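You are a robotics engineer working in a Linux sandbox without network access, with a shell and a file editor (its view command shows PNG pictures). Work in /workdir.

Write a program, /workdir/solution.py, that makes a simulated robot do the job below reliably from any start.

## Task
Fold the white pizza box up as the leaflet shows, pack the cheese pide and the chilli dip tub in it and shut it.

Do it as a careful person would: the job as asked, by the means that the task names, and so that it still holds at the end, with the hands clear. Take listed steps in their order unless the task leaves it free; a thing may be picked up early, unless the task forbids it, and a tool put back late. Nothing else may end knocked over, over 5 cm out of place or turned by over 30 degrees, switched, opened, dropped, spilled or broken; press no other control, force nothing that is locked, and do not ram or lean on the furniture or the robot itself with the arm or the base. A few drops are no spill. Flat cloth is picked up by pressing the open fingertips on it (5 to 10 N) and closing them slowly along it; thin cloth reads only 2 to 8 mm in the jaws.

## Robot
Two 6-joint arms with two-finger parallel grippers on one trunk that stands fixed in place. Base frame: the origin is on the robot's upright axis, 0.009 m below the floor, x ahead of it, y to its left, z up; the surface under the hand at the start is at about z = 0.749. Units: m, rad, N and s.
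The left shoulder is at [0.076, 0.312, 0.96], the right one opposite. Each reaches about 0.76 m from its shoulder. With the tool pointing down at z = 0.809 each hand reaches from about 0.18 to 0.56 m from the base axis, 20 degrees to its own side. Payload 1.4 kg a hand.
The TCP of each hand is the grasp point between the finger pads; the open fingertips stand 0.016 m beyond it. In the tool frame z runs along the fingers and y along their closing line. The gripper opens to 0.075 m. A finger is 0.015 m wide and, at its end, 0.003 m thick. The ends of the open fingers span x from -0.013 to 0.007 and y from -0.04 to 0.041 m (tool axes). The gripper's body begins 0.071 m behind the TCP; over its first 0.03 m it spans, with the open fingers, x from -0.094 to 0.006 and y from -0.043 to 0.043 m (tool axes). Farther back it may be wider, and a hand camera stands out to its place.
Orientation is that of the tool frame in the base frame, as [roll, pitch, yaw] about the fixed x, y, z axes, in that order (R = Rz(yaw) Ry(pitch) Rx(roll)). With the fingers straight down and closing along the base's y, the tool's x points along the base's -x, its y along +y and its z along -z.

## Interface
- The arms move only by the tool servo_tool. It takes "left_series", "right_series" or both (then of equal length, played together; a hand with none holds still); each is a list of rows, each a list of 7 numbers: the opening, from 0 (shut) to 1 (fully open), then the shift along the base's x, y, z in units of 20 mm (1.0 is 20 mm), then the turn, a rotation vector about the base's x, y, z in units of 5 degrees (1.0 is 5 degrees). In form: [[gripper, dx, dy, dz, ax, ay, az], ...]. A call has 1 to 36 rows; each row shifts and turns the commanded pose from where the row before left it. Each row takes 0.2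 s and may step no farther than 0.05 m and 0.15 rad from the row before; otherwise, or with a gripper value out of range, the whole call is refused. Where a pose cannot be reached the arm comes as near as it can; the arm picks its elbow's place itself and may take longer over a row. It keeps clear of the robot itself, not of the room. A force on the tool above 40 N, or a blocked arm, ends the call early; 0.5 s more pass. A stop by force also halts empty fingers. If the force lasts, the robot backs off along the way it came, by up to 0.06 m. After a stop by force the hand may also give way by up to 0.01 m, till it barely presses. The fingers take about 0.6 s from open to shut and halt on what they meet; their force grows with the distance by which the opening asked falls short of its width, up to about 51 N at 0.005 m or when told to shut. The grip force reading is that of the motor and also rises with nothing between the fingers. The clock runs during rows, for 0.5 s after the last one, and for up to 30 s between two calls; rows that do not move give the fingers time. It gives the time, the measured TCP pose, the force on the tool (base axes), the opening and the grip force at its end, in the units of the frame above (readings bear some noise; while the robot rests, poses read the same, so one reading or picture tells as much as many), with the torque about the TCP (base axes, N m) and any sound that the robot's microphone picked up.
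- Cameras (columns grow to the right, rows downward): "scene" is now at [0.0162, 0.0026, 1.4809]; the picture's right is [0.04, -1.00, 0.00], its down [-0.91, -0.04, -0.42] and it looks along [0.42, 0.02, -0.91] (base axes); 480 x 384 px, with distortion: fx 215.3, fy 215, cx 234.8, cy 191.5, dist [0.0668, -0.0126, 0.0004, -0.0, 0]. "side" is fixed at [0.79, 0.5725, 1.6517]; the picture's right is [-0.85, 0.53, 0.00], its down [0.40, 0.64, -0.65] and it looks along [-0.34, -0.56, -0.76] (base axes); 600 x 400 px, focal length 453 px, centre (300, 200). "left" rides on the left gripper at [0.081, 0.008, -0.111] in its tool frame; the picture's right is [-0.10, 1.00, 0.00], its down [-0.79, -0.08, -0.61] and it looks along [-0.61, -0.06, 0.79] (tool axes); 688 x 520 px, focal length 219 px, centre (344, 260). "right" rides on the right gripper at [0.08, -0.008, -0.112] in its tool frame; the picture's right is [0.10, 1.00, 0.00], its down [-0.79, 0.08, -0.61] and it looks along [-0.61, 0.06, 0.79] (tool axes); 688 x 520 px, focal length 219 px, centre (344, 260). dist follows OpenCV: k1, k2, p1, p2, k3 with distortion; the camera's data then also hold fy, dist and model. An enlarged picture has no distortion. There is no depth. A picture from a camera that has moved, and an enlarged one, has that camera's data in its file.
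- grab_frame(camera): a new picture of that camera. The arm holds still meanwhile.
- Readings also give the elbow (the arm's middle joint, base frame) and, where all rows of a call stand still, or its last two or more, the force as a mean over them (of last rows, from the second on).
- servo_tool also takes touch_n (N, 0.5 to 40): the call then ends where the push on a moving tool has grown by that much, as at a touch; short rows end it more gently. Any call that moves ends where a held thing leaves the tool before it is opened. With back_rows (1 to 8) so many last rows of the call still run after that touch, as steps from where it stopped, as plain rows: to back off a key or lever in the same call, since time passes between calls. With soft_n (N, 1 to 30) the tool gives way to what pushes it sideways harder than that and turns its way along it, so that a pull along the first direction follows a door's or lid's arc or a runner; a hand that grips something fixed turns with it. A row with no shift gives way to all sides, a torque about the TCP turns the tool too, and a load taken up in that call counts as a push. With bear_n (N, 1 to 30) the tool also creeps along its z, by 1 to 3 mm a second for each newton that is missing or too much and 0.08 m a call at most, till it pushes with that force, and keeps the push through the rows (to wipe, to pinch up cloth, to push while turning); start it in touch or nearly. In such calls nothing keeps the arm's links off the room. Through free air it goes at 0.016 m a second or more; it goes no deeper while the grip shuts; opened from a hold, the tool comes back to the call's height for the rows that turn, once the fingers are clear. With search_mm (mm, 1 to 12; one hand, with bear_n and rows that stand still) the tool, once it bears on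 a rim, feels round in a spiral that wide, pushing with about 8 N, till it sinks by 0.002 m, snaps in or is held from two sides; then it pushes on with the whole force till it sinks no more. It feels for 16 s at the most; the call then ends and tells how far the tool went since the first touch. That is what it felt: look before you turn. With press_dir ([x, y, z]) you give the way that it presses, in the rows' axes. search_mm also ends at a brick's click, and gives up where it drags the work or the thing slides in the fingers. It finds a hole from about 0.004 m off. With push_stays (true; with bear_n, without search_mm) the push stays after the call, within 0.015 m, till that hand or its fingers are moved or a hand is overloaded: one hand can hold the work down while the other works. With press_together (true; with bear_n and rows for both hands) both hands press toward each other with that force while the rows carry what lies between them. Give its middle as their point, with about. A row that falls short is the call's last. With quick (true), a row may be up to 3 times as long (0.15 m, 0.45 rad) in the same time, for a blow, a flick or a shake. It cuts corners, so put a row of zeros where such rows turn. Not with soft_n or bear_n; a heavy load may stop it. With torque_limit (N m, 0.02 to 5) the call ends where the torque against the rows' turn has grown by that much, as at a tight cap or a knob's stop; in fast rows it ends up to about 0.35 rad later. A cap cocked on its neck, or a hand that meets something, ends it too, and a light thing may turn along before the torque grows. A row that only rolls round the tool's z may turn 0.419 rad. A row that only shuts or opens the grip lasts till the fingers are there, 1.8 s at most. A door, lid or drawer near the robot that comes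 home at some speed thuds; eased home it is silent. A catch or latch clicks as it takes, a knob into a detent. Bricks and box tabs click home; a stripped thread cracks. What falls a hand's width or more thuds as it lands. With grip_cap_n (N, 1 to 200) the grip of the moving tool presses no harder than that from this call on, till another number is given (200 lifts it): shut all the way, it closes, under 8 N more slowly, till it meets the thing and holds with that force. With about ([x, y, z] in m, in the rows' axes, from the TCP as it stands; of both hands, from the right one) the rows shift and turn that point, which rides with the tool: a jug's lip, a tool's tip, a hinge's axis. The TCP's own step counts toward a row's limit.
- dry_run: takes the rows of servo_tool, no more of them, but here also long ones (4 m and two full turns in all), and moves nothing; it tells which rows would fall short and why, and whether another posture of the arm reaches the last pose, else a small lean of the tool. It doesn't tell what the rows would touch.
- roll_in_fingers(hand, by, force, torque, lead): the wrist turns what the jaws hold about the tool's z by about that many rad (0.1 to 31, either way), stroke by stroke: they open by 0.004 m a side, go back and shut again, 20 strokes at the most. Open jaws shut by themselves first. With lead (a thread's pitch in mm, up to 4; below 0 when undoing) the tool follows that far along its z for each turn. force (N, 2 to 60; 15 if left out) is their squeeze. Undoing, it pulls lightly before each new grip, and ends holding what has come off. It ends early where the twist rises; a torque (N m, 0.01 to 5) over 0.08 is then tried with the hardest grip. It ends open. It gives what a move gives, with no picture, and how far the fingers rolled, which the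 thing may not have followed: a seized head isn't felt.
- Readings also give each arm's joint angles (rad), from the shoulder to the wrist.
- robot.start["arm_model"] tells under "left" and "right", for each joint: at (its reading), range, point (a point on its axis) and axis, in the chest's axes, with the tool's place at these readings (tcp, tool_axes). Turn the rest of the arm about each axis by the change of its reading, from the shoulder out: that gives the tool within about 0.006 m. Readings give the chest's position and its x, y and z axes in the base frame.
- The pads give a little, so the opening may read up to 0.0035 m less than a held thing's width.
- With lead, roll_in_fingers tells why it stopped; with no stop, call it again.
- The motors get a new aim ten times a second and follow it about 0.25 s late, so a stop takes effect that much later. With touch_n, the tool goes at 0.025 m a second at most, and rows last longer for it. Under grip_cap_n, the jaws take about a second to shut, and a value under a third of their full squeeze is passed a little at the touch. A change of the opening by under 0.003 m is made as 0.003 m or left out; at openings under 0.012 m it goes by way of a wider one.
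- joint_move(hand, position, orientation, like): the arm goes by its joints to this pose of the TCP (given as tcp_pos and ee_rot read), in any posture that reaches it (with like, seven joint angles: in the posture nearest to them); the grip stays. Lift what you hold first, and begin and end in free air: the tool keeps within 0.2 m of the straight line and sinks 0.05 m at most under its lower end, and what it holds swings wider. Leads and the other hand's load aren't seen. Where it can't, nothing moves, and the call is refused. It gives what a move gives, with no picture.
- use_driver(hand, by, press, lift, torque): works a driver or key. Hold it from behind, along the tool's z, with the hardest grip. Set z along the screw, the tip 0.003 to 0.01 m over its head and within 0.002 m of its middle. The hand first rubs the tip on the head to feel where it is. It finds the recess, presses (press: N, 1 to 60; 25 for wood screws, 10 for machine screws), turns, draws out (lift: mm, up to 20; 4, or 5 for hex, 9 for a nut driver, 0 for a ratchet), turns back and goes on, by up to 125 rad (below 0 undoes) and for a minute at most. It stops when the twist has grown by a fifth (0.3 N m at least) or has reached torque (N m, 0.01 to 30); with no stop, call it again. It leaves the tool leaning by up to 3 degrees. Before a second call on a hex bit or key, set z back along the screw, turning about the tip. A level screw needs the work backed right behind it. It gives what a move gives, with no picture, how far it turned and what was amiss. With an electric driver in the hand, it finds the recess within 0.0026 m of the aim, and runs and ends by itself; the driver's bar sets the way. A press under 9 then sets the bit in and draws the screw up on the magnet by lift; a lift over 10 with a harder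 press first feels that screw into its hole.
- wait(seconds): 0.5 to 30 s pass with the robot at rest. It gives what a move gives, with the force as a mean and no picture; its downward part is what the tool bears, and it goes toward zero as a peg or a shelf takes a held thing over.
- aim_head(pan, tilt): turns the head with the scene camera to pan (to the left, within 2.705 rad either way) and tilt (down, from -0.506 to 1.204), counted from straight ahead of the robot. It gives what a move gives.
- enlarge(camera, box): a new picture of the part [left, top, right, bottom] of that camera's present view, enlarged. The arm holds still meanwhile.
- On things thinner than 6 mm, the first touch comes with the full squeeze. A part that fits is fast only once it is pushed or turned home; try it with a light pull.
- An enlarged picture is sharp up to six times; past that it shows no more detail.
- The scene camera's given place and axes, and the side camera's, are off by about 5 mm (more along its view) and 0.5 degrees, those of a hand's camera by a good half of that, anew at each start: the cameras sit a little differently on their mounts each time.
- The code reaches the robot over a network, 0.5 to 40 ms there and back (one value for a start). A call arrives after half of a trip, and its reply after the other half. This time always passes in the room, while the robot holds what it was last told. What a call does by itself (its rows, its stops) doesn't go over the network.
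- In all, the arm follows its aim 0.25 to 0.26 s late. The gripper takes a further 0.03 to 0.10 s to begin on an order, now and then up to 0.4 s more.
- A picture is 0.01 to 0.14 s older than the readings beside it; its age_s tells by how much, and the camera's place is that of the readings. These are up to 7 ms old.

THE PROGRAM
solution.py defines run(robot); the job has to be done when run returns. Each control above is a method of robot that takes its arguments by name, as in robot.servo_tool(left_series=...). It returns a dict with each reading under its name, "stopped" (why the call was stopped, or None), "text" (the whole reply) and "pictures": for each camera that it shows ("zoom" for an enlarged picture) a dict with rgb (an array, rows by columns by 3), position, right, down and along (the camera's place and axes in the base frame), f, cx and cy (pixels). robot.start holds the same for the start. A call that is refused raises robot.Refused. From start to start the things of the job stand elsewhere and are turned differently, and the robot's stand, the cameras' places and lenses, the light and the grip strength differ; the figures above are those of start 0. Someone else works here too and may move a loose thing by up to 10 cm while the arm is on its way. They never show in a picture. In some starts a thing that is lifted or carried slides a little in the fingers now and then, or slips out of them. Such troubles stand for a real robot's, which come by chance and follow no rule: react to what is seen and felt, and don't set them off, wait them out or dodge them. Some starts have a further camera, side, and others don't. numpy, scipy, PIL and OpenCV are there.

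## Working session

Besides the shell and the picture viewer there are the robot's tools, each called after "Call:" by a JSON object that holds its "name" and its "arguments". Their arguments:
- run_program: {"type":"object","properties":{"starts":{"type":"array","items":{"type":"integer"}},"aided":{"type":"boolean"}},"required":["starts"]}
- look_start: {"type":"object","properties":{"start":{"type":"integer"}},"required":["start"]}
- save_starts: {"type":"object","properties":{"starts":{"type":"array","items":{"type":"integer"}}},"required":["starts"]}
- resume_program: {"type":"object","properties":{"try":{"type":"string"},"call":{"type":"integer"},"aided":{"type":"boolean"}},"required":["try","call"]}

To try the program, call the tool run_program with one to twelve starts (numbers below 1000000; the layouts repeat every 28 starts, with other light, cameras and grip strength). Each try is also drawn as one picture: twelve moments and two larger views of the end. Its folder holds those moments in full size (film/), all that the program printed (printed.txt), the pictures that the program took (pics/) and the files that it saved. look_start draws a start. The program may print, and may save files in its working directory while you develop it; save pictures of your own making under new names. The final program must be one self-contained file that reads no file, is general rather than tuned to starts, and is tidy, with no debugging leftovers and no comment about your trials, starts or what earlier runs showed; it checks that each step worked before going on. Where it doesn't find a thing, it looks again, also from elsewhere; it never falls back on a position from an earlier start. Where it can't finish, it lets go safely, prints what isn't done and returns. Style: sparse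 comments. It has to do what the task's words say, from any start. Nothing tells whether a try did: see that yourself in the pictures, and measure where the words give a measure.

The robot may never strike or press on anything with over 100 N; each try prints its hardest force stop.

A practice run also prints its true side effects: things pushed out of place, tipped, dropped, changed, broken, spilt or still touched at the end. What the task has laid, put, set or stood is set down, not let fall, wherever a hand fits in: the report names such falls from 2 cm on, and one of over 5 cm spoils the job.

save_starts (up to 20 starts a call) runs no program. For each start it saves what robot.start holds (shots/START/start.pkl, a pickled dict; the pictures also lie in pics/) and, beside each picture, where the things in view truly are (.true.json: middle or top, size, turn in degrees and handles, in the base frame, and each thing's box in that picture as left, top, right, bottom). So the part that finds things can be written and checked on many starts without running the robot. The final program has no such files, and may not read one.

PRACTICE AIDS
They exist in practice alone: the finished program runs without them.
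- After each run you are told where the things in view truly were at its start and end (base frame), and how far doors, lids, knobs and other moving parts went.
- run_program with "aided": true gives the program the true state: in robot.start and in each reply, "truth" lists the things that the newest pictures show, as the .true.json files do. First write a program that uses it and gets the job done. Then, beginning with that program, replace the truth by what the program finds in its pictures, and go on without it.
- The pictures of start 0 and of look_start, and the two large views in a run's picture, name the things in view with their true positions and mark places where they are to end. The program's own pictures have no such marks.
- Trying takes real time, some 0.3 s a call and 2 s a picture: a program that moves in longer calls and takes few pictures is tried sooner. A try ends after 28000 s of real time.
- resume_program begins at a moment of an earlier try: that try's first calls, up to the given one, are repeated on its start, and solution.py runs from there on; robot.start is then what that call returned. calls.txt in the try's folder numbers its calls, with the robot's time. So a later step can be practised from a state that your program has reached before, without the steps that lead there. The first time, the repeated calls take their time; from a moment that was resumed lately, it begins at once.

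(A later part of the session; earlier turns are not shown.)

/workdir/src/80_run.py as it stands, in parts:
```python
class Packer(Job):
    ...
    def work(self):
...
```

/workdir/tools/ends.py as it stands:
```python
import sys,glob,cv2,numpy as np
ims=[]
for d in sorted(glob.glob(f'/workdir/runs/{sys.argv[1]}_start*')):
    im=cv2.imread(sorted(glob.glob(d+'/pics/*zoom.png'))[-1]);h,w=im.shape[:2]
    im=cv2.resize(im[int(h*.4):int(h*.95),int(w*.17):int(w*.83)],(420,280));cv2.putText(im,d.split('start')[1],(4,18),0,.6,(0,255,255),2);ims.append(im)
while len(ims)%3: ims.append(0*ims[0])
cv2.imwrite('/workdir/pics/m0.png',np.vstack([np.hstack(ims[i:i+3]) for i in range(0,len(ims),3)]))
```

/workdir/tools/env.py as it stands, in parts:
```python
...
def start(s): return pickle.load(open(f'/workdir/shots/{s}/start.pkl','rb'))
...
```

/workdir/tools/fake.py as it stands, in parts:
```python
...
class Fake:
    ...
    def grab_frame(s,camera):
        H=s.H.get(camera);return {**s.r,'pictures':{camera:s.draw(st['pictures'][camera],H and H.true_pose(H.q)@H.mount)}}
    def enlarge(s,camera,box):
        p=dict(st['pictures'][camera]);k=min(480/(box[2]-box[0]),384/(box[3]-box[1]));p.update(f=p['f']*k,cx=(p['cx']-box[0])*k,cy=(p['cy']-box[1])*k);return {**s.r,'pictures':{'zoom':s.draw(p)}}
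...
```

```bash
cd /workdir && cat src/60_bench.py; cat tools/mcplan.py; cat tools/build; cat tools/final
```

```text
Thing = namedtuple("Thing", "name find foot height size grip")
TUB = Thing("tub", find_tub, 0.0, 0.032, (0.025, 0.025), 8)
PIDE = Thing("pide", find_pide, 0.005, 0.017, (0.095, 0.027), 4.5)
BLANK_MIDDLE = mm(0, 54, 0)


class Bench(Rig):
    """Keeps track of the things on the table."""

    def __init__(self, robot):
        super().__init__(robot)
        self.table = self.left.shoulder[2] - 0.22
        self.correction, self.gains = np.eye(4), (1, 1, 1)
        self.box = self.wide = None
        self.places = {}
        self.clutter = np.zeros((1, 3))

    def room(self, *paths, without=(), extra=()):
        points = [self.clutter, *extra]
        if self.box and "base" not in without:
            points.append(self.box.cloud(without))
        for thing, pose in self.places.items():
            if thing.name not in without:
                points.append(apply(pose, heading(np.arange(0, 6.2, 0.15)) * (*thing.size, 0) + thing.height * EZ))
        return Room(self.table, np.vstack(points), [sweep(path) for path in paths])

    def scene(self):
        self.wide = View(self.robot.grab_frame(camera="scene")["pictures"]["scene"], self.correction, self.gains)
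        return self.wide

    def close_up(self, points, border=12):
        pixels = self.wide.project(points)
        size = self.wide.white.shape[::-1]
        corners = np.clip([pixels.min(0) - border, pixels.max(0) + border], 0, size).astype(int)
        reply = self.robot.enlarge(camera="scene", box=corners.ravel().tolist())
        return View(reply["pictures"]["zoom"], self.correction, self.gains)

    def hand_view(self, hand):
        self.call("wait", seconds=0.5)
        view = View(self.robot.grab_frame(camera=hand.name)["pictures"][hand.name], gains=hand.gains)
        view.pose = hand.true_pose(hand.q) @ hand.mount @ twist(hand.errors[16:])
        return view

    def first_look(self):
        """Find the flat blank, which then serves as the gauge for the table and the head's camera."""
        self.park(self.room())
        for pan in (0, 0.3, -0.3):
            self.call("aim_head", pan=pan, tilt=1.1)
            view = self.scene()
            fit = fit_box(view, find_blank(view, self.table), [0.02] * 3 + [0, 0, 0.1], reaches=(4, 3, 2, 2))
            if fit.count > 220:
                break
        else:
            raise Failed("the flat box is not in sight")
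        self.gains = white_balance(view, fit.box)
        seen = fit_box(self.close_up(fit.box.cloud()), fit.box, [0.01] * 3 + [0.008, 0.008, 0.03]).box
        self.box = Box(level(seen.centre, seen.yaw))
        self.correction = self.box.pose @ inverse(seen.pose)
        self.table = self.box.centre[2]

    def look(self, **ranges):
        """With the hands away, find the box again, and the angles of the panels named."""
        self.park(self.room())
        box, fits = self.box, []
        for span in (0, 0.07, 0.14):
            if span:
                box = best_move(self.scene(), self.box, slides(self.box, span, 23), 0.008)
            view = self.close_up(np.r_[box.cloud(), box.folded({name: ends[0] for name, ends in ranges.items()}).cloud()])
            fits.append(find_box(view, box, ranges))
            keep_look(self, box, ranges)  #dev
            if fits[-1].share > 0.62:
                break
        fit = max(fits, key=lambda fit: fit.share)
        if fit.share < 0.42:
            raise Failed("the box is not in sight")
        self.box = fit.box
        compare(self, fit, view)  #dev
        return self.box

    def spot(self, thing, view, near):
        """The pose of a thing's foot, if the view shows it near a point."""
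        foot = np.r_[near[:2], self.table + thing.foot]
        pose = thing.find(Plan(view, foot + thing.height * EZ, 0.12 + thing.size[0], 0.0015))
        return None if pose is None else pose @ level(-thing.height * EZ, 0.0)

    def search(self, thing):
        """Sightings of a thing: from the head, and then from the hands, held over the table."""
        top = self.table + thing.foot + thing.height
        plan = whole_table(self.scene(), top)
        for _ in range(4):
            guess = thing.find(plan)
            if guess is not None:
                yield self.spot(thing, self.close_up(apply(guess, 0.13 * heading(np.arange(8.0)))), guess[:3, 3])
                plan.rgb[norm(plan.points - guess[:3, 3], axis=-1) < 0.015] = 0
        for (x, y), hand in product(((330, 380), (300, 520), (100, 400)), self.hands):
            room, origin = self.room(), level(top * EZ, rad(-90))
            self.travel(room, room.best(Path(hand, origin).to((x, y, 210), attitude(0, 0, back), OPEN) for back in (0, 15, 30)))
            view, below = self.hand_view(hand), hand.tip()
            self.park(room)
            yield self.spot(thing, view, below)

    def locate(self, thing):
        self.park(self.room())
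        for pose in self.search(thing):
            if pose is not None:
                self.places[thing] = pose
                found(self, thing)  #dev
                return pose
        raise Failed("the %s is not in sight" % thing.name)

    def survey(self):
        """Map the free table and what stands on it, but for the box and the tub."""
        tub, view = apply(self.locate(TUB), TUB.height / 2 * EZ), self.wide
        self.plan = plan = whole_table(view, self.table)
        flat = plan.points.reshape(-1, 3)
        card = np.isfinite(self.box.depths(view.eye, flat).min(0)).reshape(plan.green.shape)
        free = (plan.green > 0.5) | (plan.distance_to(card) < 0.012)
        free |= norm(np.cross(unit(plan.points - view.eye), tub - view.eye), axis=-1) < 0.042
        free = cv2.medianBlur(free.astype(np.uint8), 5)
        labels = cv2.connectedComponents(free)[1]
        cloth = (labels == plan.at(labels, self.box.centre)) & (plan.distance_to(plan.green > 0.5) < -0.005)
        hull = cv2.convexHull(cv2.findNonZero(cloth.astype(np.uint8)))
        self.overhang = plan.distance_to(cv2.fillConvexPoly(0 * free, hull, 1) > 0)
        taken = (free == 0) & (self.overhang < -0.025) & (plan.points[..., 0] > 0.2)
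        self.space = plan.distance_to(taken)
        self.clutter = np.r_[[np.zeros(3)], plan.points[taken] + np.outer(np.where(self.space[taken] < -0.02, 0.028, 0.007), EZ)]

    def sight(self, hand):
        """Tell if a hand's camera finds the box in its place, and learn from that how the arm truly stands."""
        view = self.hand_view(hand)
        known = len(hand.sightings) > 5
        loose = [name for name in NAMES if carries("back", name) and self.box["back"] > 3]
        guess = best_move(view, self.box, slides(self.box, 0.06, 13) if known else camera_turns(view, 7), 0.008)
        near = fit_box(view, self.box, [0.005] * 3 + [0.02] * 3, loose, (6, 4, 3, 2, 2))
        far = fit_box(view, guess, [0.02] * 3 + [0.1] * 3, loose, (12, 8, 5, 3, 2, 2))
        fit = far if far.count > (1.25 if known else 1) * near.count else near
        moved = norm(apply(self.box.pose @ inverse(fit.box.pose), hand.tip()) - hand.tip())
        log("    sight", hand.name, near.count, far.count, round(moved * 1000, 1))  #dev
        if fit.count < 80 or moved > (0.008 if known else 0.04):
            return fit.count >= 60 and moved < 0.014
        if not hand.sightings:
            hand.gains = white_balance(view, fit.box)
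        doubt = fit.doubt + np.diag([0.0004] * 3 + [0.002] * 3) ** 2
        hand.sightings.append((hand.q, hand.mount, inverse(view.pose) @ fit.box.pose,
                               self.box.pose, np.linalg.cholesky(inverse(doubt)).T))
        hand.calibrate()
        return True

    def calibrate(self):
        stances = [((90, -40, 110), 0, 0, 10), ((150, -40, 70), 0, 45, 0), ((130, -90, 60), 0, 10, 25),
                   ((40, -90, 70), 90, 0, 0), ((90, -20, 90), 90, 25, 15), ((120, 0, 70), 140, 10, 10),
                   ((20, -40, 60), 45, 15, 10), ((60, -30, 70), -45, 10, 20), ((130, -60, 60), -20, 0, 0),
                   ((90, 30, 130), 30, 30, 35)]
        for hand in self.hands:
            if len(hand.sightings) > 6:
                continue
            middle = np.clip(apply(self.box.pose, BLANK_MIDDLE), [0.42, -0.06, 0], [0.44, 0.06, 1])
            for point, spin, out, back in stances:
                room = self.room()
                self.travel(room, room.best(Path(hand, level(middle, rad(-90))).to(point, attitude(spin, out + a, back + b), OPEN)
                                            for a, b in ((0, 0), (10, 10), (0, -15), (20, 20), (20, -20), (-20, 0))))
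                self.sight(hand)
            self.park(self.room())
            if len(hand.sightings) <= 6:
                hand.sightings = []
                raise Failed("the %s hand's camera does not find the box" % hand.name)


exec(open('tools/env.py').read())
import re
part=int(sys.argv[1]);only=sys.argv[2];N=int(sys.argv[3])
rng=np.random.default_rng(part)
runs=sorted(glob.glob('runs/08[346]_start*'))[part::2]
class Planned(Exception): pass
def stop(s,*p,**k): raise Planned(p)
Packer.approach=stop
STEPS=[('lay the box ready',0,'Rside',lambda j:j.fold_side(j.right,145)),('fold the right side',0,'Lside',lambda j:j.fold_side(j.left,145)),
('fold the left side',0,'RFear',lambda j:j.fold_ear(j.right,'front',154)),('fold the right front ear',0,'RBear',lambda j:j.fold_ear(j.right,'back',154)),
('fold the right back ear',0,'LFear',lambda j:j.fold_ear(j.left,'front',154)),('fold the left front ear',0,'LBear',lambda j:j.fold_ear(j.left,'back',154)),
('fold the left back ear',0,'front',lambda j:j.raise_wall('front',92)),('fold the front t',0,'roll',lambda j:j.roll_front()),
('roll the front',0,'back',lambda j:j.raise_wall('back',60)),('move the box',0,'lift',lambda j:j.lift_back()),
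('fold the back',1,'Rwing',lambda j:j.fold_wing(j.right,152)),('fold the right wing',0,'Lwing',lambda j:j.fold_wing(j.left,152)),
('fold the left wing',0,'flap',lambda j:j.fold_flap(130)),('pack the tub',0,'shut',lambda j:j.shut())]
for r in runs:
    text=open(r+'/log.txt').read();out=[]
    for tag,nth,name,act in STEPS:
        if not re.search(only,name): continue
        m=re.findall(r'== CP (\d+) '+tag,text)
        if len(m)<=nth: continue
        job=loadjob(f'{r}/cp{m[nth]}_*.pkl');b0=job.box
        for k in range(N):
            d=np.r_[rng.uniform(-10,10,2),rng.uniform(-4,4)]
            job.box=Box(b0.pose@level(mm(*d[:2],0),rad(d[2])),b0.angles)
            try: act(job)
            except Planned: print('OK',name,flush=True)
            except Failed as e: print('FAIL',name,r[5:],(job.box.centre[:2]*1000).round(),round(deg(job.box.yaw)),[(f.name,f.lineno) for f in traceback.extract_tb(e.__traceback__)[2:-1]],flush=True)
#!/bin/sh
cd /workdir; cat > dev/script.py; cat src/[1-8]*.py dev/dev.py dev/script.py > solution.py; python3 -m py_compile solution.py
#!/bin/bash
cd /workdir; cat src/*.py | grep -v '#dev$' | cat -s | python3 -c "
import sys,re
s=sys.stdin.read()
s=re.sub(r'\n+(?=(def|class) )','\n\n\n',s)
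s=re.sub(r'(\n    [^\n]*)\n+(?=[A-Za-z])',r'\1\n\n\n',s)
open('solution.py','w').write(s.rstrip()+'\n');compile(s,'s','exec')"
```

```bash
cd /workdir && sed -n 278,442p src/70_job.py
```

```text
        if not any(self.sight(path.hand) for path in paths):
            raise Failed("the box is not where it was seen")

    def hand_over(self, leaving, holding, *beside):
        self.play(leaving["leave"])
        self.travel(self.room(*beside), holding)
        self.play(holding["press"])

    def side_paths(self, hand, angle):
        """Get a finger under a flat side, or behind one that stands, and fold it to an angle."""
        now = self.box[sided(hand.side, "side")]
        for flattest, y, back in product((55, 48, 42), (-10, -35, 15, 35, 52), (0, 12, 24)):
            path = Path(hand, self.box.pose, finger=1)

            def push(angles, part):
                for a in angles:
                    point = on_panel({"right side": a}, "right side", (155, y, 0))
                    force = np.interp(a, (15, 130, 150), (2, 4, 16)) * (part == "fold") * turn(-EY * rad(a))[:, 2]
                    path.to(point, attitude(0, np.clip(66 - 0.75 * a, 0, flattest), back), force=force, edge=0, part=part)

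            if now > 25:
                path.to((175, y, 70), attitude(0, np.clip(80 - 0.75 * now, 0, flattest), back), OPEN)
                path.to((175, y, 15), part="down")
                push([now - 12], "down")
            else:
                roll_under(path, y, flattest)
            push(arc(max(now - 4, 15), angle), "fold")
            push(arc(angle, rest_after(angle) - 12, 12), "ease")
            yield path.to((140, y, 70), part="leave")

    def stopping(self, hand, y, room):
        """Keep the blank from sliding toward this hand, but leave it free to tip."""
        angle = self.box[sided(hand.side, "side")]
        if angle < 25:
            return self.holding(hand, [(145, y)], 18, room)

        def path(lean, back):
            way = Path(hand, self.box.pose).to((165, y, 70), attitude(0, lean + 90 - angle, back), 0)
            way.to((134, y, 3), part="press").to((127, y, 2), speed=20).to((127, y, 0), force=(0, 0, -9))
            return way.to(force=(0, 0, 0), part="leave").to((140, y, 10)).to((165, y, 70))

        return room.best((path(*leans) for leans in product((24, 16, 32), (0, 12, 24))), touching=0.06)

    def fold_side(self, hand, angle):
        name, helper = sided(hand.side, "side"), self.other(hand)
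        work = self.room(without=[name]).best(self.side_paths(hand, angle))
        room = self.room(work)
        hold = self.holding(helper, [(x, y) for x in (10, 35, 60) for y in (0, -30, 30)], 24, room)
        if self.box[name] > 25:
            self.approach(work, hold)
            self.play(work["down"], hold["press"])
        else:
            stop = self.stopping(helper, work.rows[0].point[1], room)
            self.approach(work, stop)
            self.play(work["down"], stop["press"])
            if self.box[sided(helper.side, "side")] > 25:
                slack = np.clip(abs(apply(inverse(self.box.pose), helper.tip())[0]) - 0.125, 0, 0.008)
                work.origin = self.box.pose @ level(helper.side * slack * EX, 0.0)
            self.play(work["under"])
            self.hand_over(stop, hold)
        self.follow(work["fold"], 23)
        self.call("wait", seconds=10)
        self.ease_off(work, hold)

    def ease_off(self, work, hold):
        self.play(work["ease"])
        self.play(work["leave"])
        self.play(hold["leave"])

    def ear_paths(self, hand, end, goal):
        """Pinch an ear and turn it about its crease; the paths that get nearest to the goal come first."""
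        box, name, way = self.box.seen_from(hand.side), "right %s ear" % end, 1 if end == "back" else -1
        now, paths = box[name], []
        for skew, lean, (y, spin) in product((0, 28, 46), (0, -12, 12, -22), ((107, 0), (114, 180))):
            rotation = turn(EY * np.pi / 2) @ attitude(spin + 90 - 90 * way, 0, -way * lean)

            def at(angle, turned=None, rise=0):
                T, S = (box.folded({name: a}).frame_of(name) for a in (angle, angle if turned is None else turned))
                R = S[:3, :3] @ rotation
                return apply(T, mm(146, way * y, 1.5)) / MM - rise * R[:, 2], R

            angles = arc(now + skew, goal, 6)
            angles = angles[Path(hand, self.box.pose, rows=[Row("", *at(a), 0, (0, 0, 0), 0) for a in angles]).solve()[3] > 0.12]
            if len(angles) < 2 or abs(angles[0] - now) > 52:
                continue
            first, last = angles[[0, -1]]
            path = Path(hand, self.box.pose).to(*at(now, first, 45), 36).to(*at(now, first), part="down")
            path.to(*at(first), 0, part="grip", speed=30).to()
            for a in arc(first, last, 14):
                path.to(*at(a), part="fold")
            for a in arc(last, max(rest_after(last) + 5, first), 14):
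                path.to(*at(a), part="ease")
            rest = min(a, rest_after(last) + 8)
            path.to(*at(rest, a), 26, speed=30).to().to(*at(rest, a, 45), part="leave")
            paths.append((abs(goal - last) // 10, path))
        return [path for _, path in sorted(paths, key=lambda pair: pair[0])]

    def fold_ear(self, hand, end, angle):
        room, paths, hold = self.room(without=[sided(hand.side, end + " ear")]), self.ear_paths(hand, end, angle), None
        while hold is None:
            work = room.best(paths, touching=0.04, enough=0.003)
            paths.remove(work)
            with suppress(Failed):
                hold = self.holding(self.other(hand), product((30, 55, 80), (0, -20, 20)), 16, self.room(work))
            log("   ear path", work.number, hold and hold.number)  #dev
        self.approach(work, hold)
        self.play(work["down"], hold["press"])
        self.play(work["grip"], grip_cap_n=40)
        self.play(work["fold"])
        self.call("wait", seconds=6)
        self.ease_off(work, hold)

    def tip_paths(self, hand, wall, angle):
        """Hold a side and stand the box on a wall that lies on the table, which folds that wall."""
        box, panel = self.box.seen_from(hand.side), PANELS[wall]
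        y, leans = (16, (-20, -12)) if wall == "front" else (-34, (24, 16, 8))
        for goal, shift, lean in product((angle, angle - 6, angle - 12), (0.12, 0.15, 0.17, 0.09), leans):
            grip = box.frame_of("right side") @ frame(turn(EY * np.pi / 2) @ attitude(0, 0, lean), mm(140, y, 1.5))

            def at(a, rise=0):
                R = turn(-panel.axis * rad(a))
                T = frame(R, panel.pivot - R @ panel.pivot - shift * panel.out * np.interp(a, (15, 55, 90), (0, 1, 0.9))) @ grip
                return T[:3, 3] / MM + rise * EZ, T[:3, :3]

            path = Path(hand, self.box.pose).to(*at(0, 50), 36).to(*at(0), part="down")
            path.to(gap=0, part="grip", speed=30).to()
            for a in arc(0, goal):
                path.to(*at(a), force=(0, 0, -np.interp(a, (0, 20, 55, 75), (0, 2, 2, 7))), part="fold")
            for a in arc(goal, 0):
                path.to(*at(a), force=(0, 0, -np.interp(a, (0, 25), (9, 0))), part="ease")
            yield path.to().to(force=(0, 0, 0)).to(gap=36, part="leave").to().to(*at(0, 50))

    def raise_wall(self, wall, angle):
        paths = (path for pair in zip(*(self.tip_paths(hand, wall, angle) for hand in self.hands)) for path in pair)
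        work = self.room(without=["base"]).best(paths, enough=0.002)
        self.approach(work)
        self.play(work["down"])
        self.play(work["grip"], grip_cap_n=50)
        self.play(work["fold"])
        self.call("wait", seconds=8)
        work.hand.check_card()
        self.play(work["ease"], grip_cap_n=7)
        self.play(work["leave"])

    def bracing(self, hand, room):
        """Hold a side upright, pressing the box onto the table."""
        x = on_panel({"right side": self.box[sided(hand.side, "side")]}, "right side", (140, 0, 1.5))[0]

        def path(y, back):
            way = Path(hand, self.box.pose).to((x, y, 70), attitude(0, 0, back), 36)
            way.to((x, y, 14), part="press").to((122, y, 4), speed=40).to((121.5, y, 3), gap=0, force=(0, 0, -2), speed=30)
            way.to().to(force=(0, 0, -20))
            return way.to(force=(0, 0, 0), part="leave").to(gap=36).to().to((x, y, 70))

        return room.best((path(*place) for place in ((8, 0), (14, 10), (20, 20))), touching=0.05)

    def roll_paths(self, hand):
        """Roll the inner wall over the ears, and squeeze it upright."""
        for x, out, back in product((20, 45, 67), (28, 36, 18), (0, -15, -28)):
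            path = Path(hand, self.box.pose, finger=1)
            first = (tip_up_again if self.box["rim"] else tip_up)(path, self.box["front"], x, out, back)
            for bend in arc(first, 140, 9):
                spot = roll_point(x, np.interp(bend, (60, 90), (91, 89.5)), bend)
                gap = min(bend - 20, spot[1] + np.interp(bend, (100, 118), (86, 75)))
                lean = np.interp(bend, (60, 95), (0, 9))
```

```bash
cd /workdir && python3 tools/ends.py 095; sed -n 362,400p runs/095_start335/calls.txt | cut -c1-260; cat runs/095_start335/printed.txt | head -20; cat dev/dev.py
```

```text
362 810.4 s servo_tool
363 823.0 s wait
364 827.1 s servo_tool
365 828.6 s servo_tool
366 831.0 s servo_tool
367 835.4 s servo_tool
368 835.4 s enlarge
369 841.6 s servo_tool
370 845.7 s servo_tool
371 846.8 s wait
372 846.8 s grab_frame
373 848.6 s servo_tool
374 850.7 s servo_tool
375 853.3 s servo_tool
376 854.4 s servo_tool
377 855.1 s servo_tool
378 858.0 s servo_tool
379 859.4 s servo_tool
380 861.5 s servo_tool
381 869.1 s servo_tool
382 873.5 s servo_tool
383 873.5 s enlarge
384 876.6 s servo_tool
385 877.6 s servo_tool
386 878.5 s servo_tool
387 878.6 s enlarge
388 883.6 s servo_tool
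389 884.7 s servo_tool
390 885.7 s servo_tool
391 885.7 s enlarge
392 890.7 s servo_tool
393 891.6 s servo_tool
394 892.6 s servo_tool
395 892.6 s enlarge
396 897.0 s servo_tool
397 897.9 s servo_tool
398 898.9 s servo_tool
Trouble (fold the flap): the left hand is held up
Trouble (fold the flap): no way for the hand within reach
Trouble (fold the flap): no way for the hand within reach
Trouble (fold the flap): no way for the hand within reach
Not done, from this step on: fold the flap (it did not work in 4 tries).
import pickle,os,time,traceback,json,glob
np.set_printoptions(precision=3,suppress=True,linewidth=200)
LOG=open('log.txt','w');FINE=open('fine.txt','w')
def log(*a): print(*a,file=LOG,flush=True);print(*a,file=FINE,flush=True)
TRUE={'front wall':'front','wall top':'rim','inner wall':'inner','back wall':'back','right lid wing':'right wing','left lid wing':'left wing','lid flap':'flap'}
def short(n): return ''.join(w[0] for w in n.split()).upper().replace('E','') if ' ' in n else n
class Spy:
    def __init__(s,robot): s.robot=robot;s.start=robot.start;s.Refused=robot.Refused;s.n=0;s.T={};s.note(s.start)
    def note(s,r):
        s.fresh=set()
        if 'time_s' in r: s.r=r
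        if 'zoom' in r.get('pictures',{}): s.zoom=r['pictures']['zoom']
        for t in r.get('truth') or []:
            n=t['name'].replace('white pizza box ','');s.T[TRUE.get(n,n)]=t;s.fresh.add(TRUE.get(n,n))
    def __getattr__(s,n):
        def f(**k):
            s.n+=1;r=getattr(s.robot,n)(**k);s.note(r)
            extra=[l for l in r['text'].split('\n') if l and not l.startswith(('left_','right_','chest','head','time_s','left joints allow','right joints allow','stops so'))]
            if extra and n=='servo_tool': log('   !!',s.n,' | '.join(extra)[:260])
            return r
        return f
def state(job):
    T=job.robot.T;b=T.get('white pizza box')
    if not b: return ''
    was=job.__dict__.setdefault('shown',{});a=''
    for n in NAMES:
        if n in T and abs(T[n]['now']-was.get(n,0))>1.9: was[n]=T[n]['now'];a+=f" {short(n)}={T[n]['now']:.0f}"
    p=np.r_[np.array(b['centre'])*1000,b['yaw'],b['tilt']]
    if abs(p-was.setdefault('box',p)).max()>1.9: a+=f" box+{(p-was['box']).round().astype(int)}";was['box']=p
    return a
def trace(job,paths,i=None):
    out=[]
    for p in paths:
        h=p.hand;r=p.rows[-1 if i is None else min(i,len(p.rows)-1)];M=p.origin[:3,:3]*[p.side,1,1]
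        at=(apply(h.pose(),[MM*r.edge,-p.side*p.finger*h.gap/2,FINGERTIP])-p.origin[:3,3])@M/MM
        I=lambda v:' '.join(str(int(x)) for x in np.round(v))
        out.append(f"{h.name[0]}.{r.part} ({I(at)}) e({I(at-r.point)}) F({I(h.force()@M)})"+(f" g{h.gap*1000:.0f}" if abs(h.gap/MM-r.gap)>1 else ''))
    if i is None: log('    ',*out,state(job))
    else:
        keep=dict(job.__dict__.get('shown',{}));print('       ',i,*out,state(job),file=FINE);job.shown=keep
def compare(job,fit,view):
    T=job.robot.T;b=fit.box;t=T.get('white pizza box')
    log('   look',job.robot.n,f"{fit.count}/{len(b.outline(view.eye)[0])}",(b.centre[:2]*1000).round(),round(deg(b.yaw)),((b.centre-t['centre'])[:2]*1000).round() if t else '',*[f"{short(n)}={b[n]:.0f}"+(f"/{T[n]['now']:.0f}"+'?'*(n not in job.robot.fresh) if n in T else '') for n in NAMES if b[n]>10 or T.get(n,{}).get('now',0)>5])
def found(job,thing):
    t=job.robot.T.get({'tub':'chilli dip tub','pide':'cheese pide'}[thing.name]);P=job.places[thing]
    log('   found',thing.name,(P[:2,3]*1000).round(),round(deg(bearing(P[:3,0]))),*(((P[:2,3]-t['centre'][:2])*1000).round(),t['yaw'],t['tilt']) if t else '')
def keep_look(job,box,ranges):
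    pickle.dump((job.robot.zoom,job.correction,job.gains,box.pose,box.angles,ranges,{k:v for k,v in job.robot.T.items()},job.robot.fresh),open(f'look{job.robot.n}.pkl','wb'))
def pack(job):
    d={k:v for k,v in job.__dict__.items() if k not in('robot','hands','left','right')}
    d['places']={k.name:v for k,v in job.places.items()}
    for k,v in d.items():
        if isinstance(v,(Box,View,Plan)): d[k]=('obj',type(v).__name__,v.__dict__)
    return d,[h.__dict__ for h in job.hands],job.robot.n,job.robot.r['time_s']
def unpack(robot,f):
    d,H,n,_=pickle.load(open(f,'rb'));job=Packer.__new__(Packer);job.robot=robot;robot.n=n;job.clicks=0
    def make(c,dd): o=object.__new__(globals()[c]);o.__dict__.update(dd);return o
    for k,v in d.items(): setattr(job,k,make(*v[1:]) if isinstance(v,tuple) and len(v)==3 and isinstance(v[0],str) else v)
    job.places={dict(tub=TUB,pide=PIDE)[k]:v for k,v in d['places'].items()} if 'places' in d else {TUB:level(d['tub']-.032*EZ,0.)}
    job.left,job.right=job.hands=[make('Hand',h) for h in H];return job
def checkpoint(job,tag):
    pickle.dump(pack(job),open(f'cp{job.robot.n}_{job.robot.r["time_s"]:.0f}.pkl','wb'));log('== CP',job.robot.n,tag,'t',round(job.robot.r['time_s']),'real',round(time.time()-T0))
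T0=time.time()
def oops():
    import sys;e=sys.exc_info()[1];log('ERROR',repr(e),[(f.name,f.lineno) for f in traceback.extract_tb(e.__traceback__)[2:]])
def run(robot):
    robot=Spy(robot);t=robot.start['time_s']
    if t>1:
        f=glob.glob(f'/workdir/runs/{FROM}_*.pkl')[0];log('resume',f);job=unpack(robot,f)
    else: job=Packer(robot)
    try: script(job,t>1)
    except Exception: oops()
def snap(job,*hands):
    for h in hands: job.robot.grab_frame(camera=getattr(h,'name',h))
TRIED=[]
def numbered(paths):
    TRIED.clear()
    for i,p in enumerate(paths): p.number=i;TRIED.append(p);yield p
def why(room,touching,n=6):
    for p in TRIED[::max(1,len(TRIED)//n)|1]:
        rows=p.rows[::-2];q,push,g,m=p.pick(rows).solve();c,r,h=p.hand.balls(q,g);b=np.maximum(c-p.hand.shoulder-mm(90,0,-75),0);big=9*(h<=touching)
        D=dict(things=room.tree.query(c)[0]-r-.002+big,table=c[...,2]-room.table-r-.002+big,plate=np.hypot(b[...,0],b[...,2])-r-.016)
        if room.arms: D['arm']=np.min([t.query(c)[0]-r-s-.024 for t,s in room.arms],0)
        w=lambda d:np.unravel_index(d.argmin(),d.shape)
        log('  why',p.number,p.hand.name,*(['reach',round(m.min(),2),rows[m.argmin()].part,q[m.argmin()].round(2)] if m.min()<.1 else []),*[f"{k} {d.min()*1000:.0f} {rows[w(d)[0]].part} h{h[w(d)[1]]*1000:.0f}" for k,d in D.items() if d.min()<.004])
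def from_step(job,first,last=None):
    """run work() from the step with this name (nth=..) on"""
    orig=job.achieve;st={'on':False}
    def ach(task,*a,**k):
        st["on"]|=task.endswith(first)
        if st['on'] and last and last in task: raise Failed('stop here')
        if st['on']: orig(task,*a,**k)
    Packer.achieve_=Packer.achieve;orig=job.achieve_;Packer.achieve=lambda s,*a,**k:ach(*a,**k);job.work()
def by_rows(job,*parts):
    old=Packer.play
    def play(s,*paths,**k):
        if paths[0].rows[0].part in parts:
            for i in range(max(len(p.rows) for p in paths)): old(s,*[p.pick([p.rows[min(i,len(p.rows)-1)]]) for p in paths],**k)
        else: old(s,*paths,**k)
    Packer.play=play
```

View /workdir/pics/m0.png

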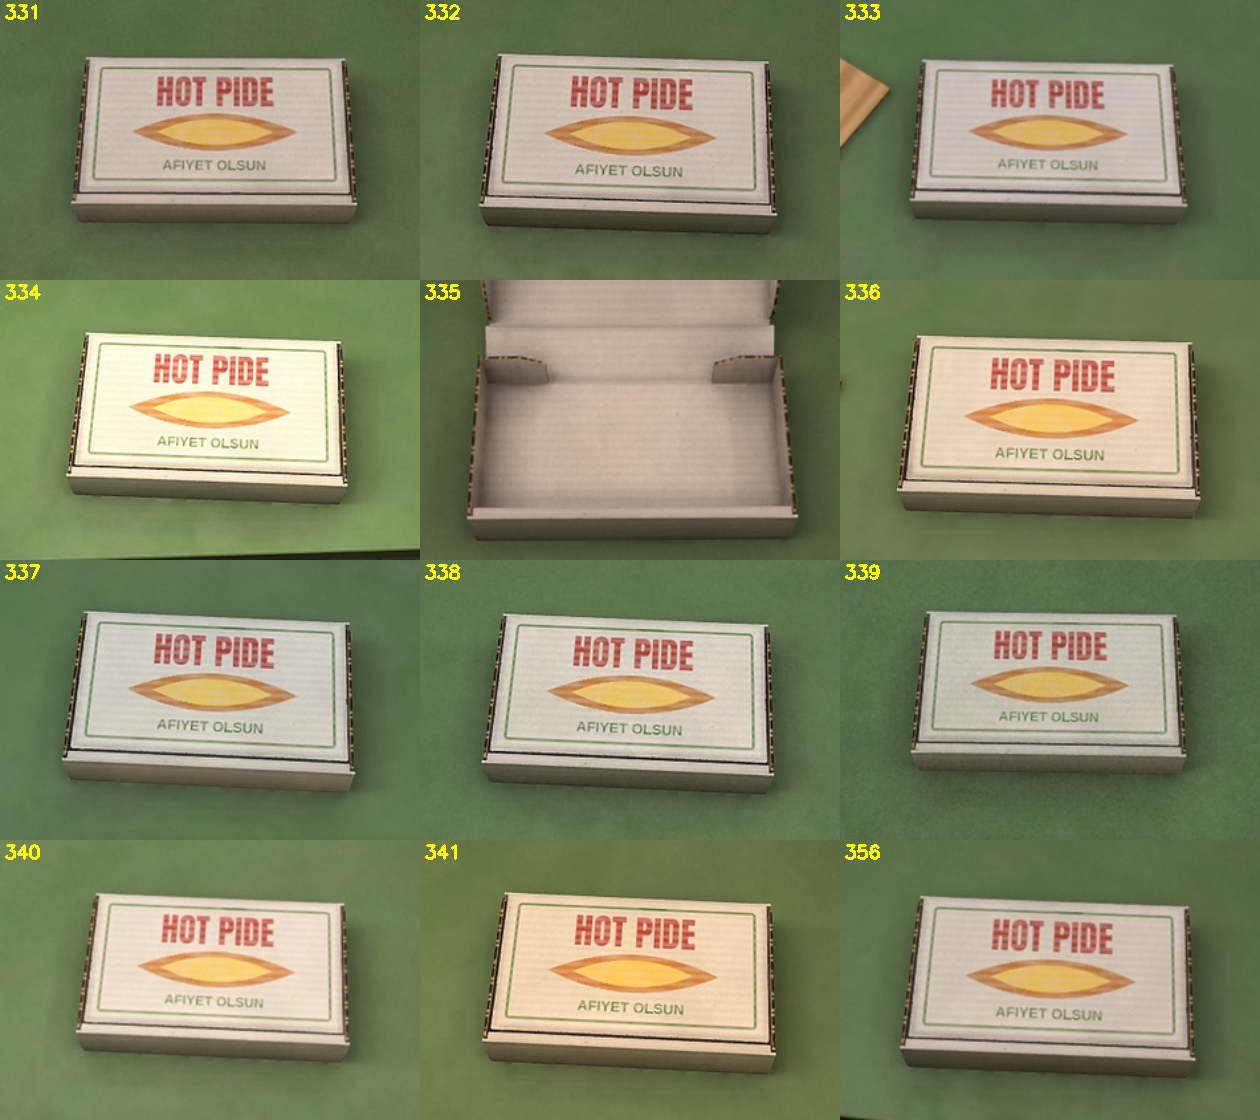

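```bash
cd /workdir && tools/build <<'E'
FROM=None
def script(job,resumed): job.work()
E
cat tools/seg; cat tools/env.py
```

```text
#!/bin/bash
# seg RUN_START 'from' ['to'] [drop] [width]
sed -n "/$2/,${3:+/$3/}$( [ -z "$3" ] && echo '$')p" /workdir/runs/${1%_*}_start${1#*_}/${F:-log}.txt | grep -Ev "${4:-^$}|\.(leave|down|grip|ease).*\) *(g[0-9]+)? *$" | sed 's/  */ /g;s/?//g' | cut -c1-${5:-150}
import pickle,json,glob,time,sys,os
for f in sorted(glob.glob('/workdir/src/*.py')): exec(compile(open(f).read(),f,'exec'))
np.set_printoptions(precision=2,suppress=True,linewidth=170)
def truth(s):
    T={}
    for f in glob.glob(f'/workdir/shots/{s}/pics/*.true.json'):
        for t in json.load(open(f))['things']: T[t['name']]=t
    return T
def start(s): return pickle.load(open(f'/workdir/shots/{s}/start.pkl','rb'))
def pic(f):
    p=json.load(open(f[:-4]+'.json'));p['rgb']=cv2.imread(f)[...,::-1].copy();return p
def draw(view,box,k=2):
    im=cv2.resize((view.rgb-8).clip(0,255).astype(np.uint8),None,fx=k,fy=k)
    for u in view.project(box.outline(view.eye)[1])*k: cv2.circle(im,tuple(int(x) for x in u),1,(255,0,0),-1)
    return im
def save(ims,cols=2,f='/workdir/pics/m0.png'):
    h=max(i.shape[0] for i in ims);w=max(i.shape[1] for i in ims);M=np.zeros((h*-(-len(ims)//cols),w*cols,3),np.uint8)
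    for k,i in enumerate(ims): M[k//cols*h:,k%cols*w:][:i.shape[0],:i.shape[1]]=i
    cv2.imwrite(f,M[...,::-1])
def loadjob(f):
    os.makedirs('/tmp/fk',exist_ok=True);f=os.path.abspath(glob.glob(f)[0]);os.chdir('/tmp/fk');exec(open('/workdir/dev/dev.py').read(),globals());os.chdir('/workdir')
    class R:
        def grab_frame(s,camera): return {'pictures':{camera:s.p}}
        def enlarge(s,camera,box): return {'pictures':{'zoom':s.p}}
    return unpack(R(),f)
```

Call:
{"name": "run_program", "arguments": {"starts": [335], "aided": true}}

```text
start 335: the program ran to its end; ended at 1021 s after 449 calls; force stops 0; side effects: none; picture: runs/096_start335/film.png
truly, at the start (base frame, m): white pizza box middle [0.429, 0.151, 0.737], turned -81.0 degrees; cheese pide middle [0.439, 0.485, 0.753], turned 140.0 degrees; white pizza box inside top [0.431, 0.152, 0.739], turned -81.0 degrees; chilli dip tub middle [0.401, -0.09, 0.752], turned -53.0 degrees; pide board middle [0.439, 0.485, 0.739], turned 52.0 degrees; white pizza box left front ear middle [0.31, 0.277, 0.737], turned to -0.0 degrees (shut 90.0, open 0.0); white pizza box left side middle [0.405, 0.293, 0.737], turned to 0.0 degrees (shut 90.0, open 0.0); white pizza box right front ear middle [0.357, -0.007, 0.737], turned to -0.0 degrees (shut 90.0, open 0.0)
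truly, at the end (base frame, m): white pizza box middle [0.386, 0.003, 0.737], turned -92.0 degrees; cheese pide middle [0.385, 0.013, 0.75], turned 81.0 degrees; white pizza box inside top [0.388, 0.003, 0.739], turned -92.0 degrees; chilli dip tub middle [0.418, -0.069, 0.755], turned -86.0 degrees; pide board middle [0.439, 0.485, 0.739], turned 52.0 degrees
truly, parts that move: white pizza box left front ear turns from 90 (shut) to 0 (open) degrees: -0 at the start, -25.7 to 152.7 on the way, 89.6 at the end; white pizza box left side turns from 90 (shut) to 0 (open) degrees: 0 at the start, 0 to 145.3 on the way, 89.6 at the end; white pizza box right front ear turns from 90 (shut) to 0 (open) degrees: -0 at the start, -25 to 152.4 on the way, 89.6 at the end; white pizza box left back ear turns from 90 (shut) to 0 (open) degrees: 0 at the start, -25.7 to 154.3 on the way, 90 at the end; white pizza box front wall turns from 90 (shut) to 0 (open) degrees: -0 at the start, -0 to 91.4 on the way, 89.4 at the end; white pizza box wall top turns from 90 (shut) to 0 (open) degrees: -0 at the start, -0 to 97.5 on the way, 85.4 at the end; white pizza box inner wall turns from 90 (shut) to 0 (open) degrees: 0 at the start, 0 to 110.4 on the way, 93.7 at the end; white pizza box back wall turns from 90 (shut) to 0 (open) degrees: -0 at the start, -0.8 to 90.1 on the way, 89.4 at the end
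```

```bash
cd /workdir && sed -n '/CP.*roll the front/,/CP.*pack the pide/p' runs/096_start335/log.txt | sed 's/  */ /g' | cut -c1-170; grep -h -B0 -A12 'CP.*left wing' runs/08[346]_*/log.txt | grep '\.fold' | sed 's/  */ /g' | cut -c1-130
```

```text
== CP 301 roll the front wall over the ears t 623 real 637
 plan right 2 #1
 sight right 254 254 2.6
 r.down (122 -32 21) e(0 2 1) F(0 0 -1) 
 r.grip (124 -34 19) e(2 0 -1) F(0 0 0) g2 box+[ 0 -2 1 0 0]
 r.fold (120 -61 94) e(-2 23 -8) F(-1 -4 -3) g2 back=49 box+[-53 6 56 1 49]
 r.ease (127 -36 18) e(5 -2 -2) F(-1 0 0) g3 back=21 box+[ 53 -8 -52 -1 -47]
 r.leave (125 -36 67) e(3 -2 -3) F(0 -1 1) box+[ 0 0 -5 0 -2]
 look 312 315/360 [381. -12.] -92 [-10. -4.] front=90/89? rim=90/89? inner=90/90? back=19/20? RS=89/92? RF=93/90? RB=91/90? LS=89/89? LF=91/90? LB=92/90?
== CP 312 fold the back t 656 real 673
 found tub [ 452. -290.] 0 [-12. -5.] -83.0 0
 shift to [0.37 0. ] -89.99999999999999
 plan left 44 #0
 sight left 155 154 3.0
 l.down (-2 -66 31) e(-2 2 3) F(0 0 -1) 
 l.grip (0 -68 29) e(0 0 1) F(0 0 0) g9 
 l.slide (8 -76 29) e(-2 3 1) F(0 0 1) g9 box+[-8 10 0 1 0]
 l.leave (11 -80 69) e(2 -1 -4) F(0 0 2) 
 look 323 310/362 [374. -2.] -91 [-9. -4.] front=90/89? rim=90/88? inner=90/91? back=19/20? RS=89/92? RF=93/90? RB=91/90? LS=89/89? LF=91/90? LB=92/90?
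== CP 323 move the box within reach t 677 real 688
 plan left 8 #2
 plan right 8 #10
 sight right 210 209 1.8
 l.down (145 217 23) e(2 -1 -3) F(0 1 0) r.press (25 2 4) e(-5 2 1) F(0 -1 -18) 
 l.fold (143 64 130) e(0 0 -1) F(-2 -1 -1) back=90 lid=9 LW=5
 l.ease (142 200 72) e(-1 3 0) F(0 0 1) back=45 lid=1 LW=1
 l.leave (186 199 106) e(-2 2 -6) F(1 0 1) 
 r.leave (33 -1 67) e(3 -1 -3) F(0 -1 1) 
 look 334 325/360 [375. -2.] -91 [-8. -3.] front=90/89? rim=90/88? inner=90/91? back=46/45? RS=89/91? RF=93/90? RB=91/90? LS=89/89? LF=91/90? LB=92/90?
== CP 334 fold the back t 714 real 724
 plan right 18 #0
 plan left 5 #1
 sight left 290 289 3.1
 r.down (144 168 103) e(3 0 2) F(-1 0 0) l.press (80 -64 26) e(0 4 4) F(-2 1 -3) 
 l.grip (78 -65 26) e(-2 3 4) F(-1 0 -11) g9 inner=92 box+[ 3 -1 0 -1 0]
 r.grip (141 160 106) e(4 1 -4) F(-1 0 0) g12 back=50
 r.lift (147 61 136) e(10 2 -2) F(-2 1 -1) g4 lid=8 RW=23
 clamp 12.4 0.0041 
 clamp 60.3 0.0022 lid=10 RW=32 box+[2 2 1 1 0]
 r.fold (90 81 135) e(-7 -4 -1) F(1 1 -1) g2 back=67 lid=20 flap=-13 RW=149
 r.ease (115 120 130) e(0 -2 1) F(0 0 0) back=45 lid=12 flap=-1 RW=89
 r.leave (113 109 171) e(2 -3 -7) F(0 -1 2) 
 l.leave (79 -69 60) e(-1 -1 -2) F(1 0 2) 
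 look 352 298/357 [381. -1.] -91 [-6. -3.] front=90/89? rim=90/87? inner=90/92? back=41/45? lid=17/12? RS=89/91? RF=93/90? RB=91/90? RW=87/89? LS=89/89? LF=91/90? LB=92/9
== CP 352 fold the right wing t 770 real 801
 plan left 9 #0
 plan right 5 #1
 sight right 266 262 4.7
 l.down (140 159 118) e(-1 5 7) F(-1 1 -1) r.press (79 -65 25) e(-1 3 3) F(-1 0 -1) 
 r.grip (80 -65 24) e(0 3 2) F(0 0 -11) g9 box+[ 3 -1 -1 0 0]
 l.grip (138 145 115) e(0 2 -2) F(0 0 0) g12 back=49 LW=4
 l.lift (139 63 137) e(2 4 -1) F(0 -1 1) g4 lid=17 LW=25
 clamp 7.3 0.0043 
 clamp 30.5 0.0024 LW=30
 clamp 59.9 0.0022 
 l.fold (98 83 135) e(1 -2 0) F(0 1 0) g2 back=64 lid=21 flap=-17 LW=148
 l.ease (113 122 130) e(-2 0 1) F(0 0 0) back=46 lid=13 flap=-6 LW=88
 l.leave (112 115 179) e(0 3 1) F(0 0 0) 
 r.leave (80 -71 57) e(0 -3 -5) F(3 -1 4) rim=86
 look 371 298/356 [384. -2.] -91 [-7. -3.] front=90/89? rim=90/86? inner=90/92? back=42/46? lid=17/13? RS=89/91? RF=93/90? RB=91/90? RW=87/89? LS=89/89? LF=91/90? LB=92/9
== CP 371 fold the left wing t 835 real 891
 plan right 17 #5
 plan left 8 #0
 sight left 290 287 4.3
 r.down (26 184 162) e(1 1 1) F(0 0 0) l.press (81 -66 24) e(1 2 2) F(-1 0 -2) 
 l.grip (80 -65 24) e(0 3 2) F(0 0 -11) g9 box+[4 0 0 0 0]
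 r.grip (25 168 166) e(0 -1 3) F(0 0 -1) g2 back=41 lid=21 flap=43
 r.lift (26 163 163) e(1 -1 1) F(0 1 -1) g2 flap=57
 clamp 50.7 0.0022 
 r.fold (21 210 107) e(-4 1 14) F(1 6 2) g2 back=25 lid=11 flap=127 box+[5 3 2 2 1]
 r.ease (25 185 137) e(0 0 -3) F(1 -3 1) back=35 flap=76
 r.leave (44 156 171) e(-2 1 -2) F(1 -2 1) 
 l.leave (82 -68 59) e(2 0 -3) F(0 0 2) box+[-1 -1 -2 -1 -1]
 look 388 237/291 [392. 0.] -90 [-7. -4.] front=90/89? rim=90/86? inner=90/93? back=31/35? lid=17/13? flap=78/76? RS=89/91? RF=93/90? RB=91/90? RW=87/89? LS=89/89? LF=91/
== CP 388 fold the flap t 888 real 951
 found tub [ 452. -290.] 0 [-12. -5.] -83.0 0
 shift to [0.37 0. ] -89.99999999999999
 plan left 44 #0
 sight left 143 148 4.2
 l.down (-1 -66 31) e(-1 2 3) F(-1 0 -2) 
 l.grip (0 -67 29) e(0 1 1) F(0 0 0) g9 inner=95 box+[4 0 0 0 0]
 l.slide (-2 -84 29) e(-2 6 1) F(0 -1 0) g9 box+[-17 -2 1 0 1]
 l.leave (0 -89 68) e(0 1 -5) F(0 0 3) 
 look 399 229/292 [379. -1.] -90 [-7. -3.] front=90/89? rim=90/85? inner=90/94? back=31/36? lid=17/13? flap=78/76? RS=89/91? RF=93/90? RB=91/90? RW=87/89? LS=89/89? LF=91
== CP 399 move the box within reach t 910 real 968
 look 400 235/292 [379. -1.] -90 [-7. -3.] front=90/89? rim=90/85? inner=90/94? back=31/36? lid=17/13? flap=78/76? RS=89/91? RF=93/90? RB=91/90? RW=87/89? LS=89/89? LF=91
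 found pide [434. 478.] 139 [-5. -7.] 140.0 0
 plan left 7 #4
 found pide [437. 478.] 139 [-2. -7.] 140.0 0
 l.down (436 478 750) e(3 0 2) F(0 0 -1) 
 l.grip (435 478 748) e(2 0 -1) F(0 0 0) g48 
 take 48.2 6.3
 l.lift (431 477 753) e(-3 -2 -7) F(0 0 2) g48 
 l.carry (376 6 822) e(1 -1 -4) F(0 0 1) g48 
 l.lower (376 5 745) e(1 -2 2) F(0 0 -1) g48 
 l.leave (376 7 814) e(2 0 -4) F(0 -1 1) 
 look 414 233/292 [379. -1.] -90 [-7. -3.] front=90/89? rim=90/85? inner=90/94? back=31/36? lid=17/13? flap=78/76? RS=89/91? RF=93/90? RB=91/90? RW=87/89? LS=89/89? LF=91
 found pide [372. 7.] 82 [-13. -6.] 84.0 0
== CP 416 pack the pide t 943 real 997
 l.fold (19 212 113) e(-6 3 20) F(1 5 2) g2 back=24 lid=10 flap=127 box+[14 -4 4 -2 3]
 l.fold (21 214 106) e(-4 5 13) F(4 -1 4) g2 back=22 lid=10 flap=130 LB=87 box+[12 -3 3 -2 3]
 l.fold (18 211 108) e(-7 2 15) F(1 4 2) g2 back=22 lid=10 flap=128 box+[14 -4 4 -2 3]
 r.fold (21 213 114) e(-4 4 21) F(0 7 1) g2 back=25 lid=12 flap=126 box+[12 2 3 1 3]
 r.fold (19 211 112) e(-6 2 19) F(1 4 2) g2 back=23 lid=11 flap=127 box+[13 4 4 1 3]
 l.fold (21 210 109) e(-4 1 16) F(1 5 2) g2 back=22 lid=10 flap=128 box+[14 -3 4 -2 3]
 l.fold (17 212 110) e(-8 3 16) F(1 4 2) g2 back=22 lid=10 flap=128 box+[18 -4 5 -2 3]
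 l.fold (21 212 112) e(-4 3 19) F(1 4 2) g2 back=22 lid=11 flap=128 box+[18 -3 5 -1 4]
 l.fold (18 210 110) e(-7 1 17) F(1 4 2) g2 back=22 lid=10 flap=128 box+[19 -4 5 -2 4]
 l.fold (19 210 108) e(-6 1 15) F(0 6 2) g2 back=21 lid=10 flap=128 box+[15 -4 3 -1 3]
 l.fold (18 212 107) e(-7 3 14) F(2 2 3) g2 back=20 lid=10 flap=130 box+[17 -4 4 -2 4]
 l.fold (22 212 112) e(-3 3 19) F(0 6 2) g2 back=24 lid=10 flap=128 box+[15 -3 4 -1 3]
 l.fold (18 210 107) e(-7 1 14) F(1 5 2) g2 back=23 lid=10 flap=128 box+[11 -4 3 -3 2]
 l.fold (22 208 109) e(-3 -1 16) F(0 9 1) g2 back=24 lid=12 flap=126 box+[11 -4 3 -2 2]
 l.fold (18 211 107) e(-7 2 14) F(1 4 3) g2 back=23 lid=9 flap=129 box+[12 -3 4 -2 3]
 l.fold (21 207 103) e(-4 -2 10) F(-1 9 2) g2 back=23 lid=11 flap=127 box+[ 6 -3 1 -1 1]
 l.fold (18 208 104) e(-7 -1 10) F(0 7 2) g2 back=23 lid=10 flap=128 box+[ 7 -4 2 -2 2]
 l.fold (19 212 114) e(-6 3 21) F(1 4 2) g2 back=24 lid=10 flap=128 box+[18 -6 4 -1 3]
 l.fold (19 211 106) e(-6 2 13) F(1 4 3) g2 back=21 lid=10 flap=130 box+[14 -3 5 -2 3]
 l.fold (23 214 117) e(-2 5 24) F(1 5 1) g2 back=27 lid=11 flap=126 box+[13 -2 3 -2 3]
 r.fold (21 213 119) e(-4 4 26) F(0 7 1) g2 back=24 lid=13 flap=126 box+[21 2 5 1 4]
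 l.fold (18 205 98) e(-7 -4 4) F(0 7 2) g2 back=22 lid=10 flap=129 box+[ 4 -2 1 -2 1]
 l.fold (18 211 111) e(-7 2 18) F(2 2 3) g2 back=21 lid=10 flap=129 box+[20 -4 5 -1 4]
 l.fold (19 212 112) e(-6 3 19) F(2 3 2) g2 back=23 lid=10 flap=128 box+[14 -4 4 -1 3]
 l.fold (18 212 104) e(-7 3 11) F(2 1 3) g2 back=22 lid=10 flap=129 box+[12 -4 3 -2 2]
 l.fold (20 213 107) e(-5 4 14) F(2 1 3) g2 back=22 lid=10 flap=129 box+[14 -3 4 -2 3]
 l.fold (18 214 112) e(-7 5 19) F(2 1 3) g2 back=24 lid=11 flap=127 box+[14 -3 4 -2 3]
 l.fold (16 209 107) e(-9 0 14) F(1 5 3) g2 back=23 lid=10 flap=128 box+[13 -4 3 -2 3]
 r.fold (18 212 113) e(-7 3 19) F(2 2 3) g2 back=25 lid=8 flap=128 box+[15 4 4 2 3]
 l.fold (23 209 102) e(-2 0 9) F(1 5 2) g2 back=24 lid=10 flap=128 box+[ 5 -3 1 -1 1]
 l.fold (21 210 107) e(-4 1 14) F(1 6 2) g2 back=22 lid=11 flap=129 box+[13 -3 4 -1 3]
 l.fold (18 212 110) e(-7 3 17) F(2 3 2) g2 back=23 lid=9 flap=129 box+[18 -4 5 -2 3]
 l.fold (21 208 101) e(-4 -1 7) F(1 5 3) g2 back=24 lid=11 flap=127 box+[ 5 -3 0 -2 0]
 l.fold (22 208 106) e(-3 -1 13) F(1 5 2) g2 back=22 lid=9 flap=129 box+[14 -2 4 -2 3]
 r.fold (18 209 105) e(-7 0 12) F(1 6 2) g2 back=23 lid=10 flap=129 box+[8 4 2 2 2]
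```

```bash
cd /workdir && sed -n 371,389p runs/096_start335/calls.txt; cat > solution.py <<'E'
def run(robot):
    print(robot.start['text'])
    for c in ('scene','left','right','side'):
        try: r=robot.grab_frame(camera=c)
        except Exception as e: print(e)
    r=robot.enlarge(camera='scene',box=[130,60,350,260])
    for t in r.get('truth') or []: print(t['name'],t.get('centre'),t.get('yaw'),t.get('tilt'),t.get('now'))
E
```

```text
371 835.0 s enlarge
372 842.2 s servo_tool
373 846.7 s servo_tool
374 847.8 s wait
375 847.8 s grab_frame
376 849.5 s servo_tool
377 851.9 s servo_tool
378 854.5 s servo_tool
379 855.6 s servo_tool
380 856.4 s servo_tool
381 859.3 s servo_tool
382 871.9 s wait
383 874.6 s servo_tool
384 876.0 s servo_tool
385 878.3 s servo_tool
386 883.1 s servo_tool
387 887.7 s servo_tool
388 887.7 s enlarge
389 890.2 s grab_frame
```

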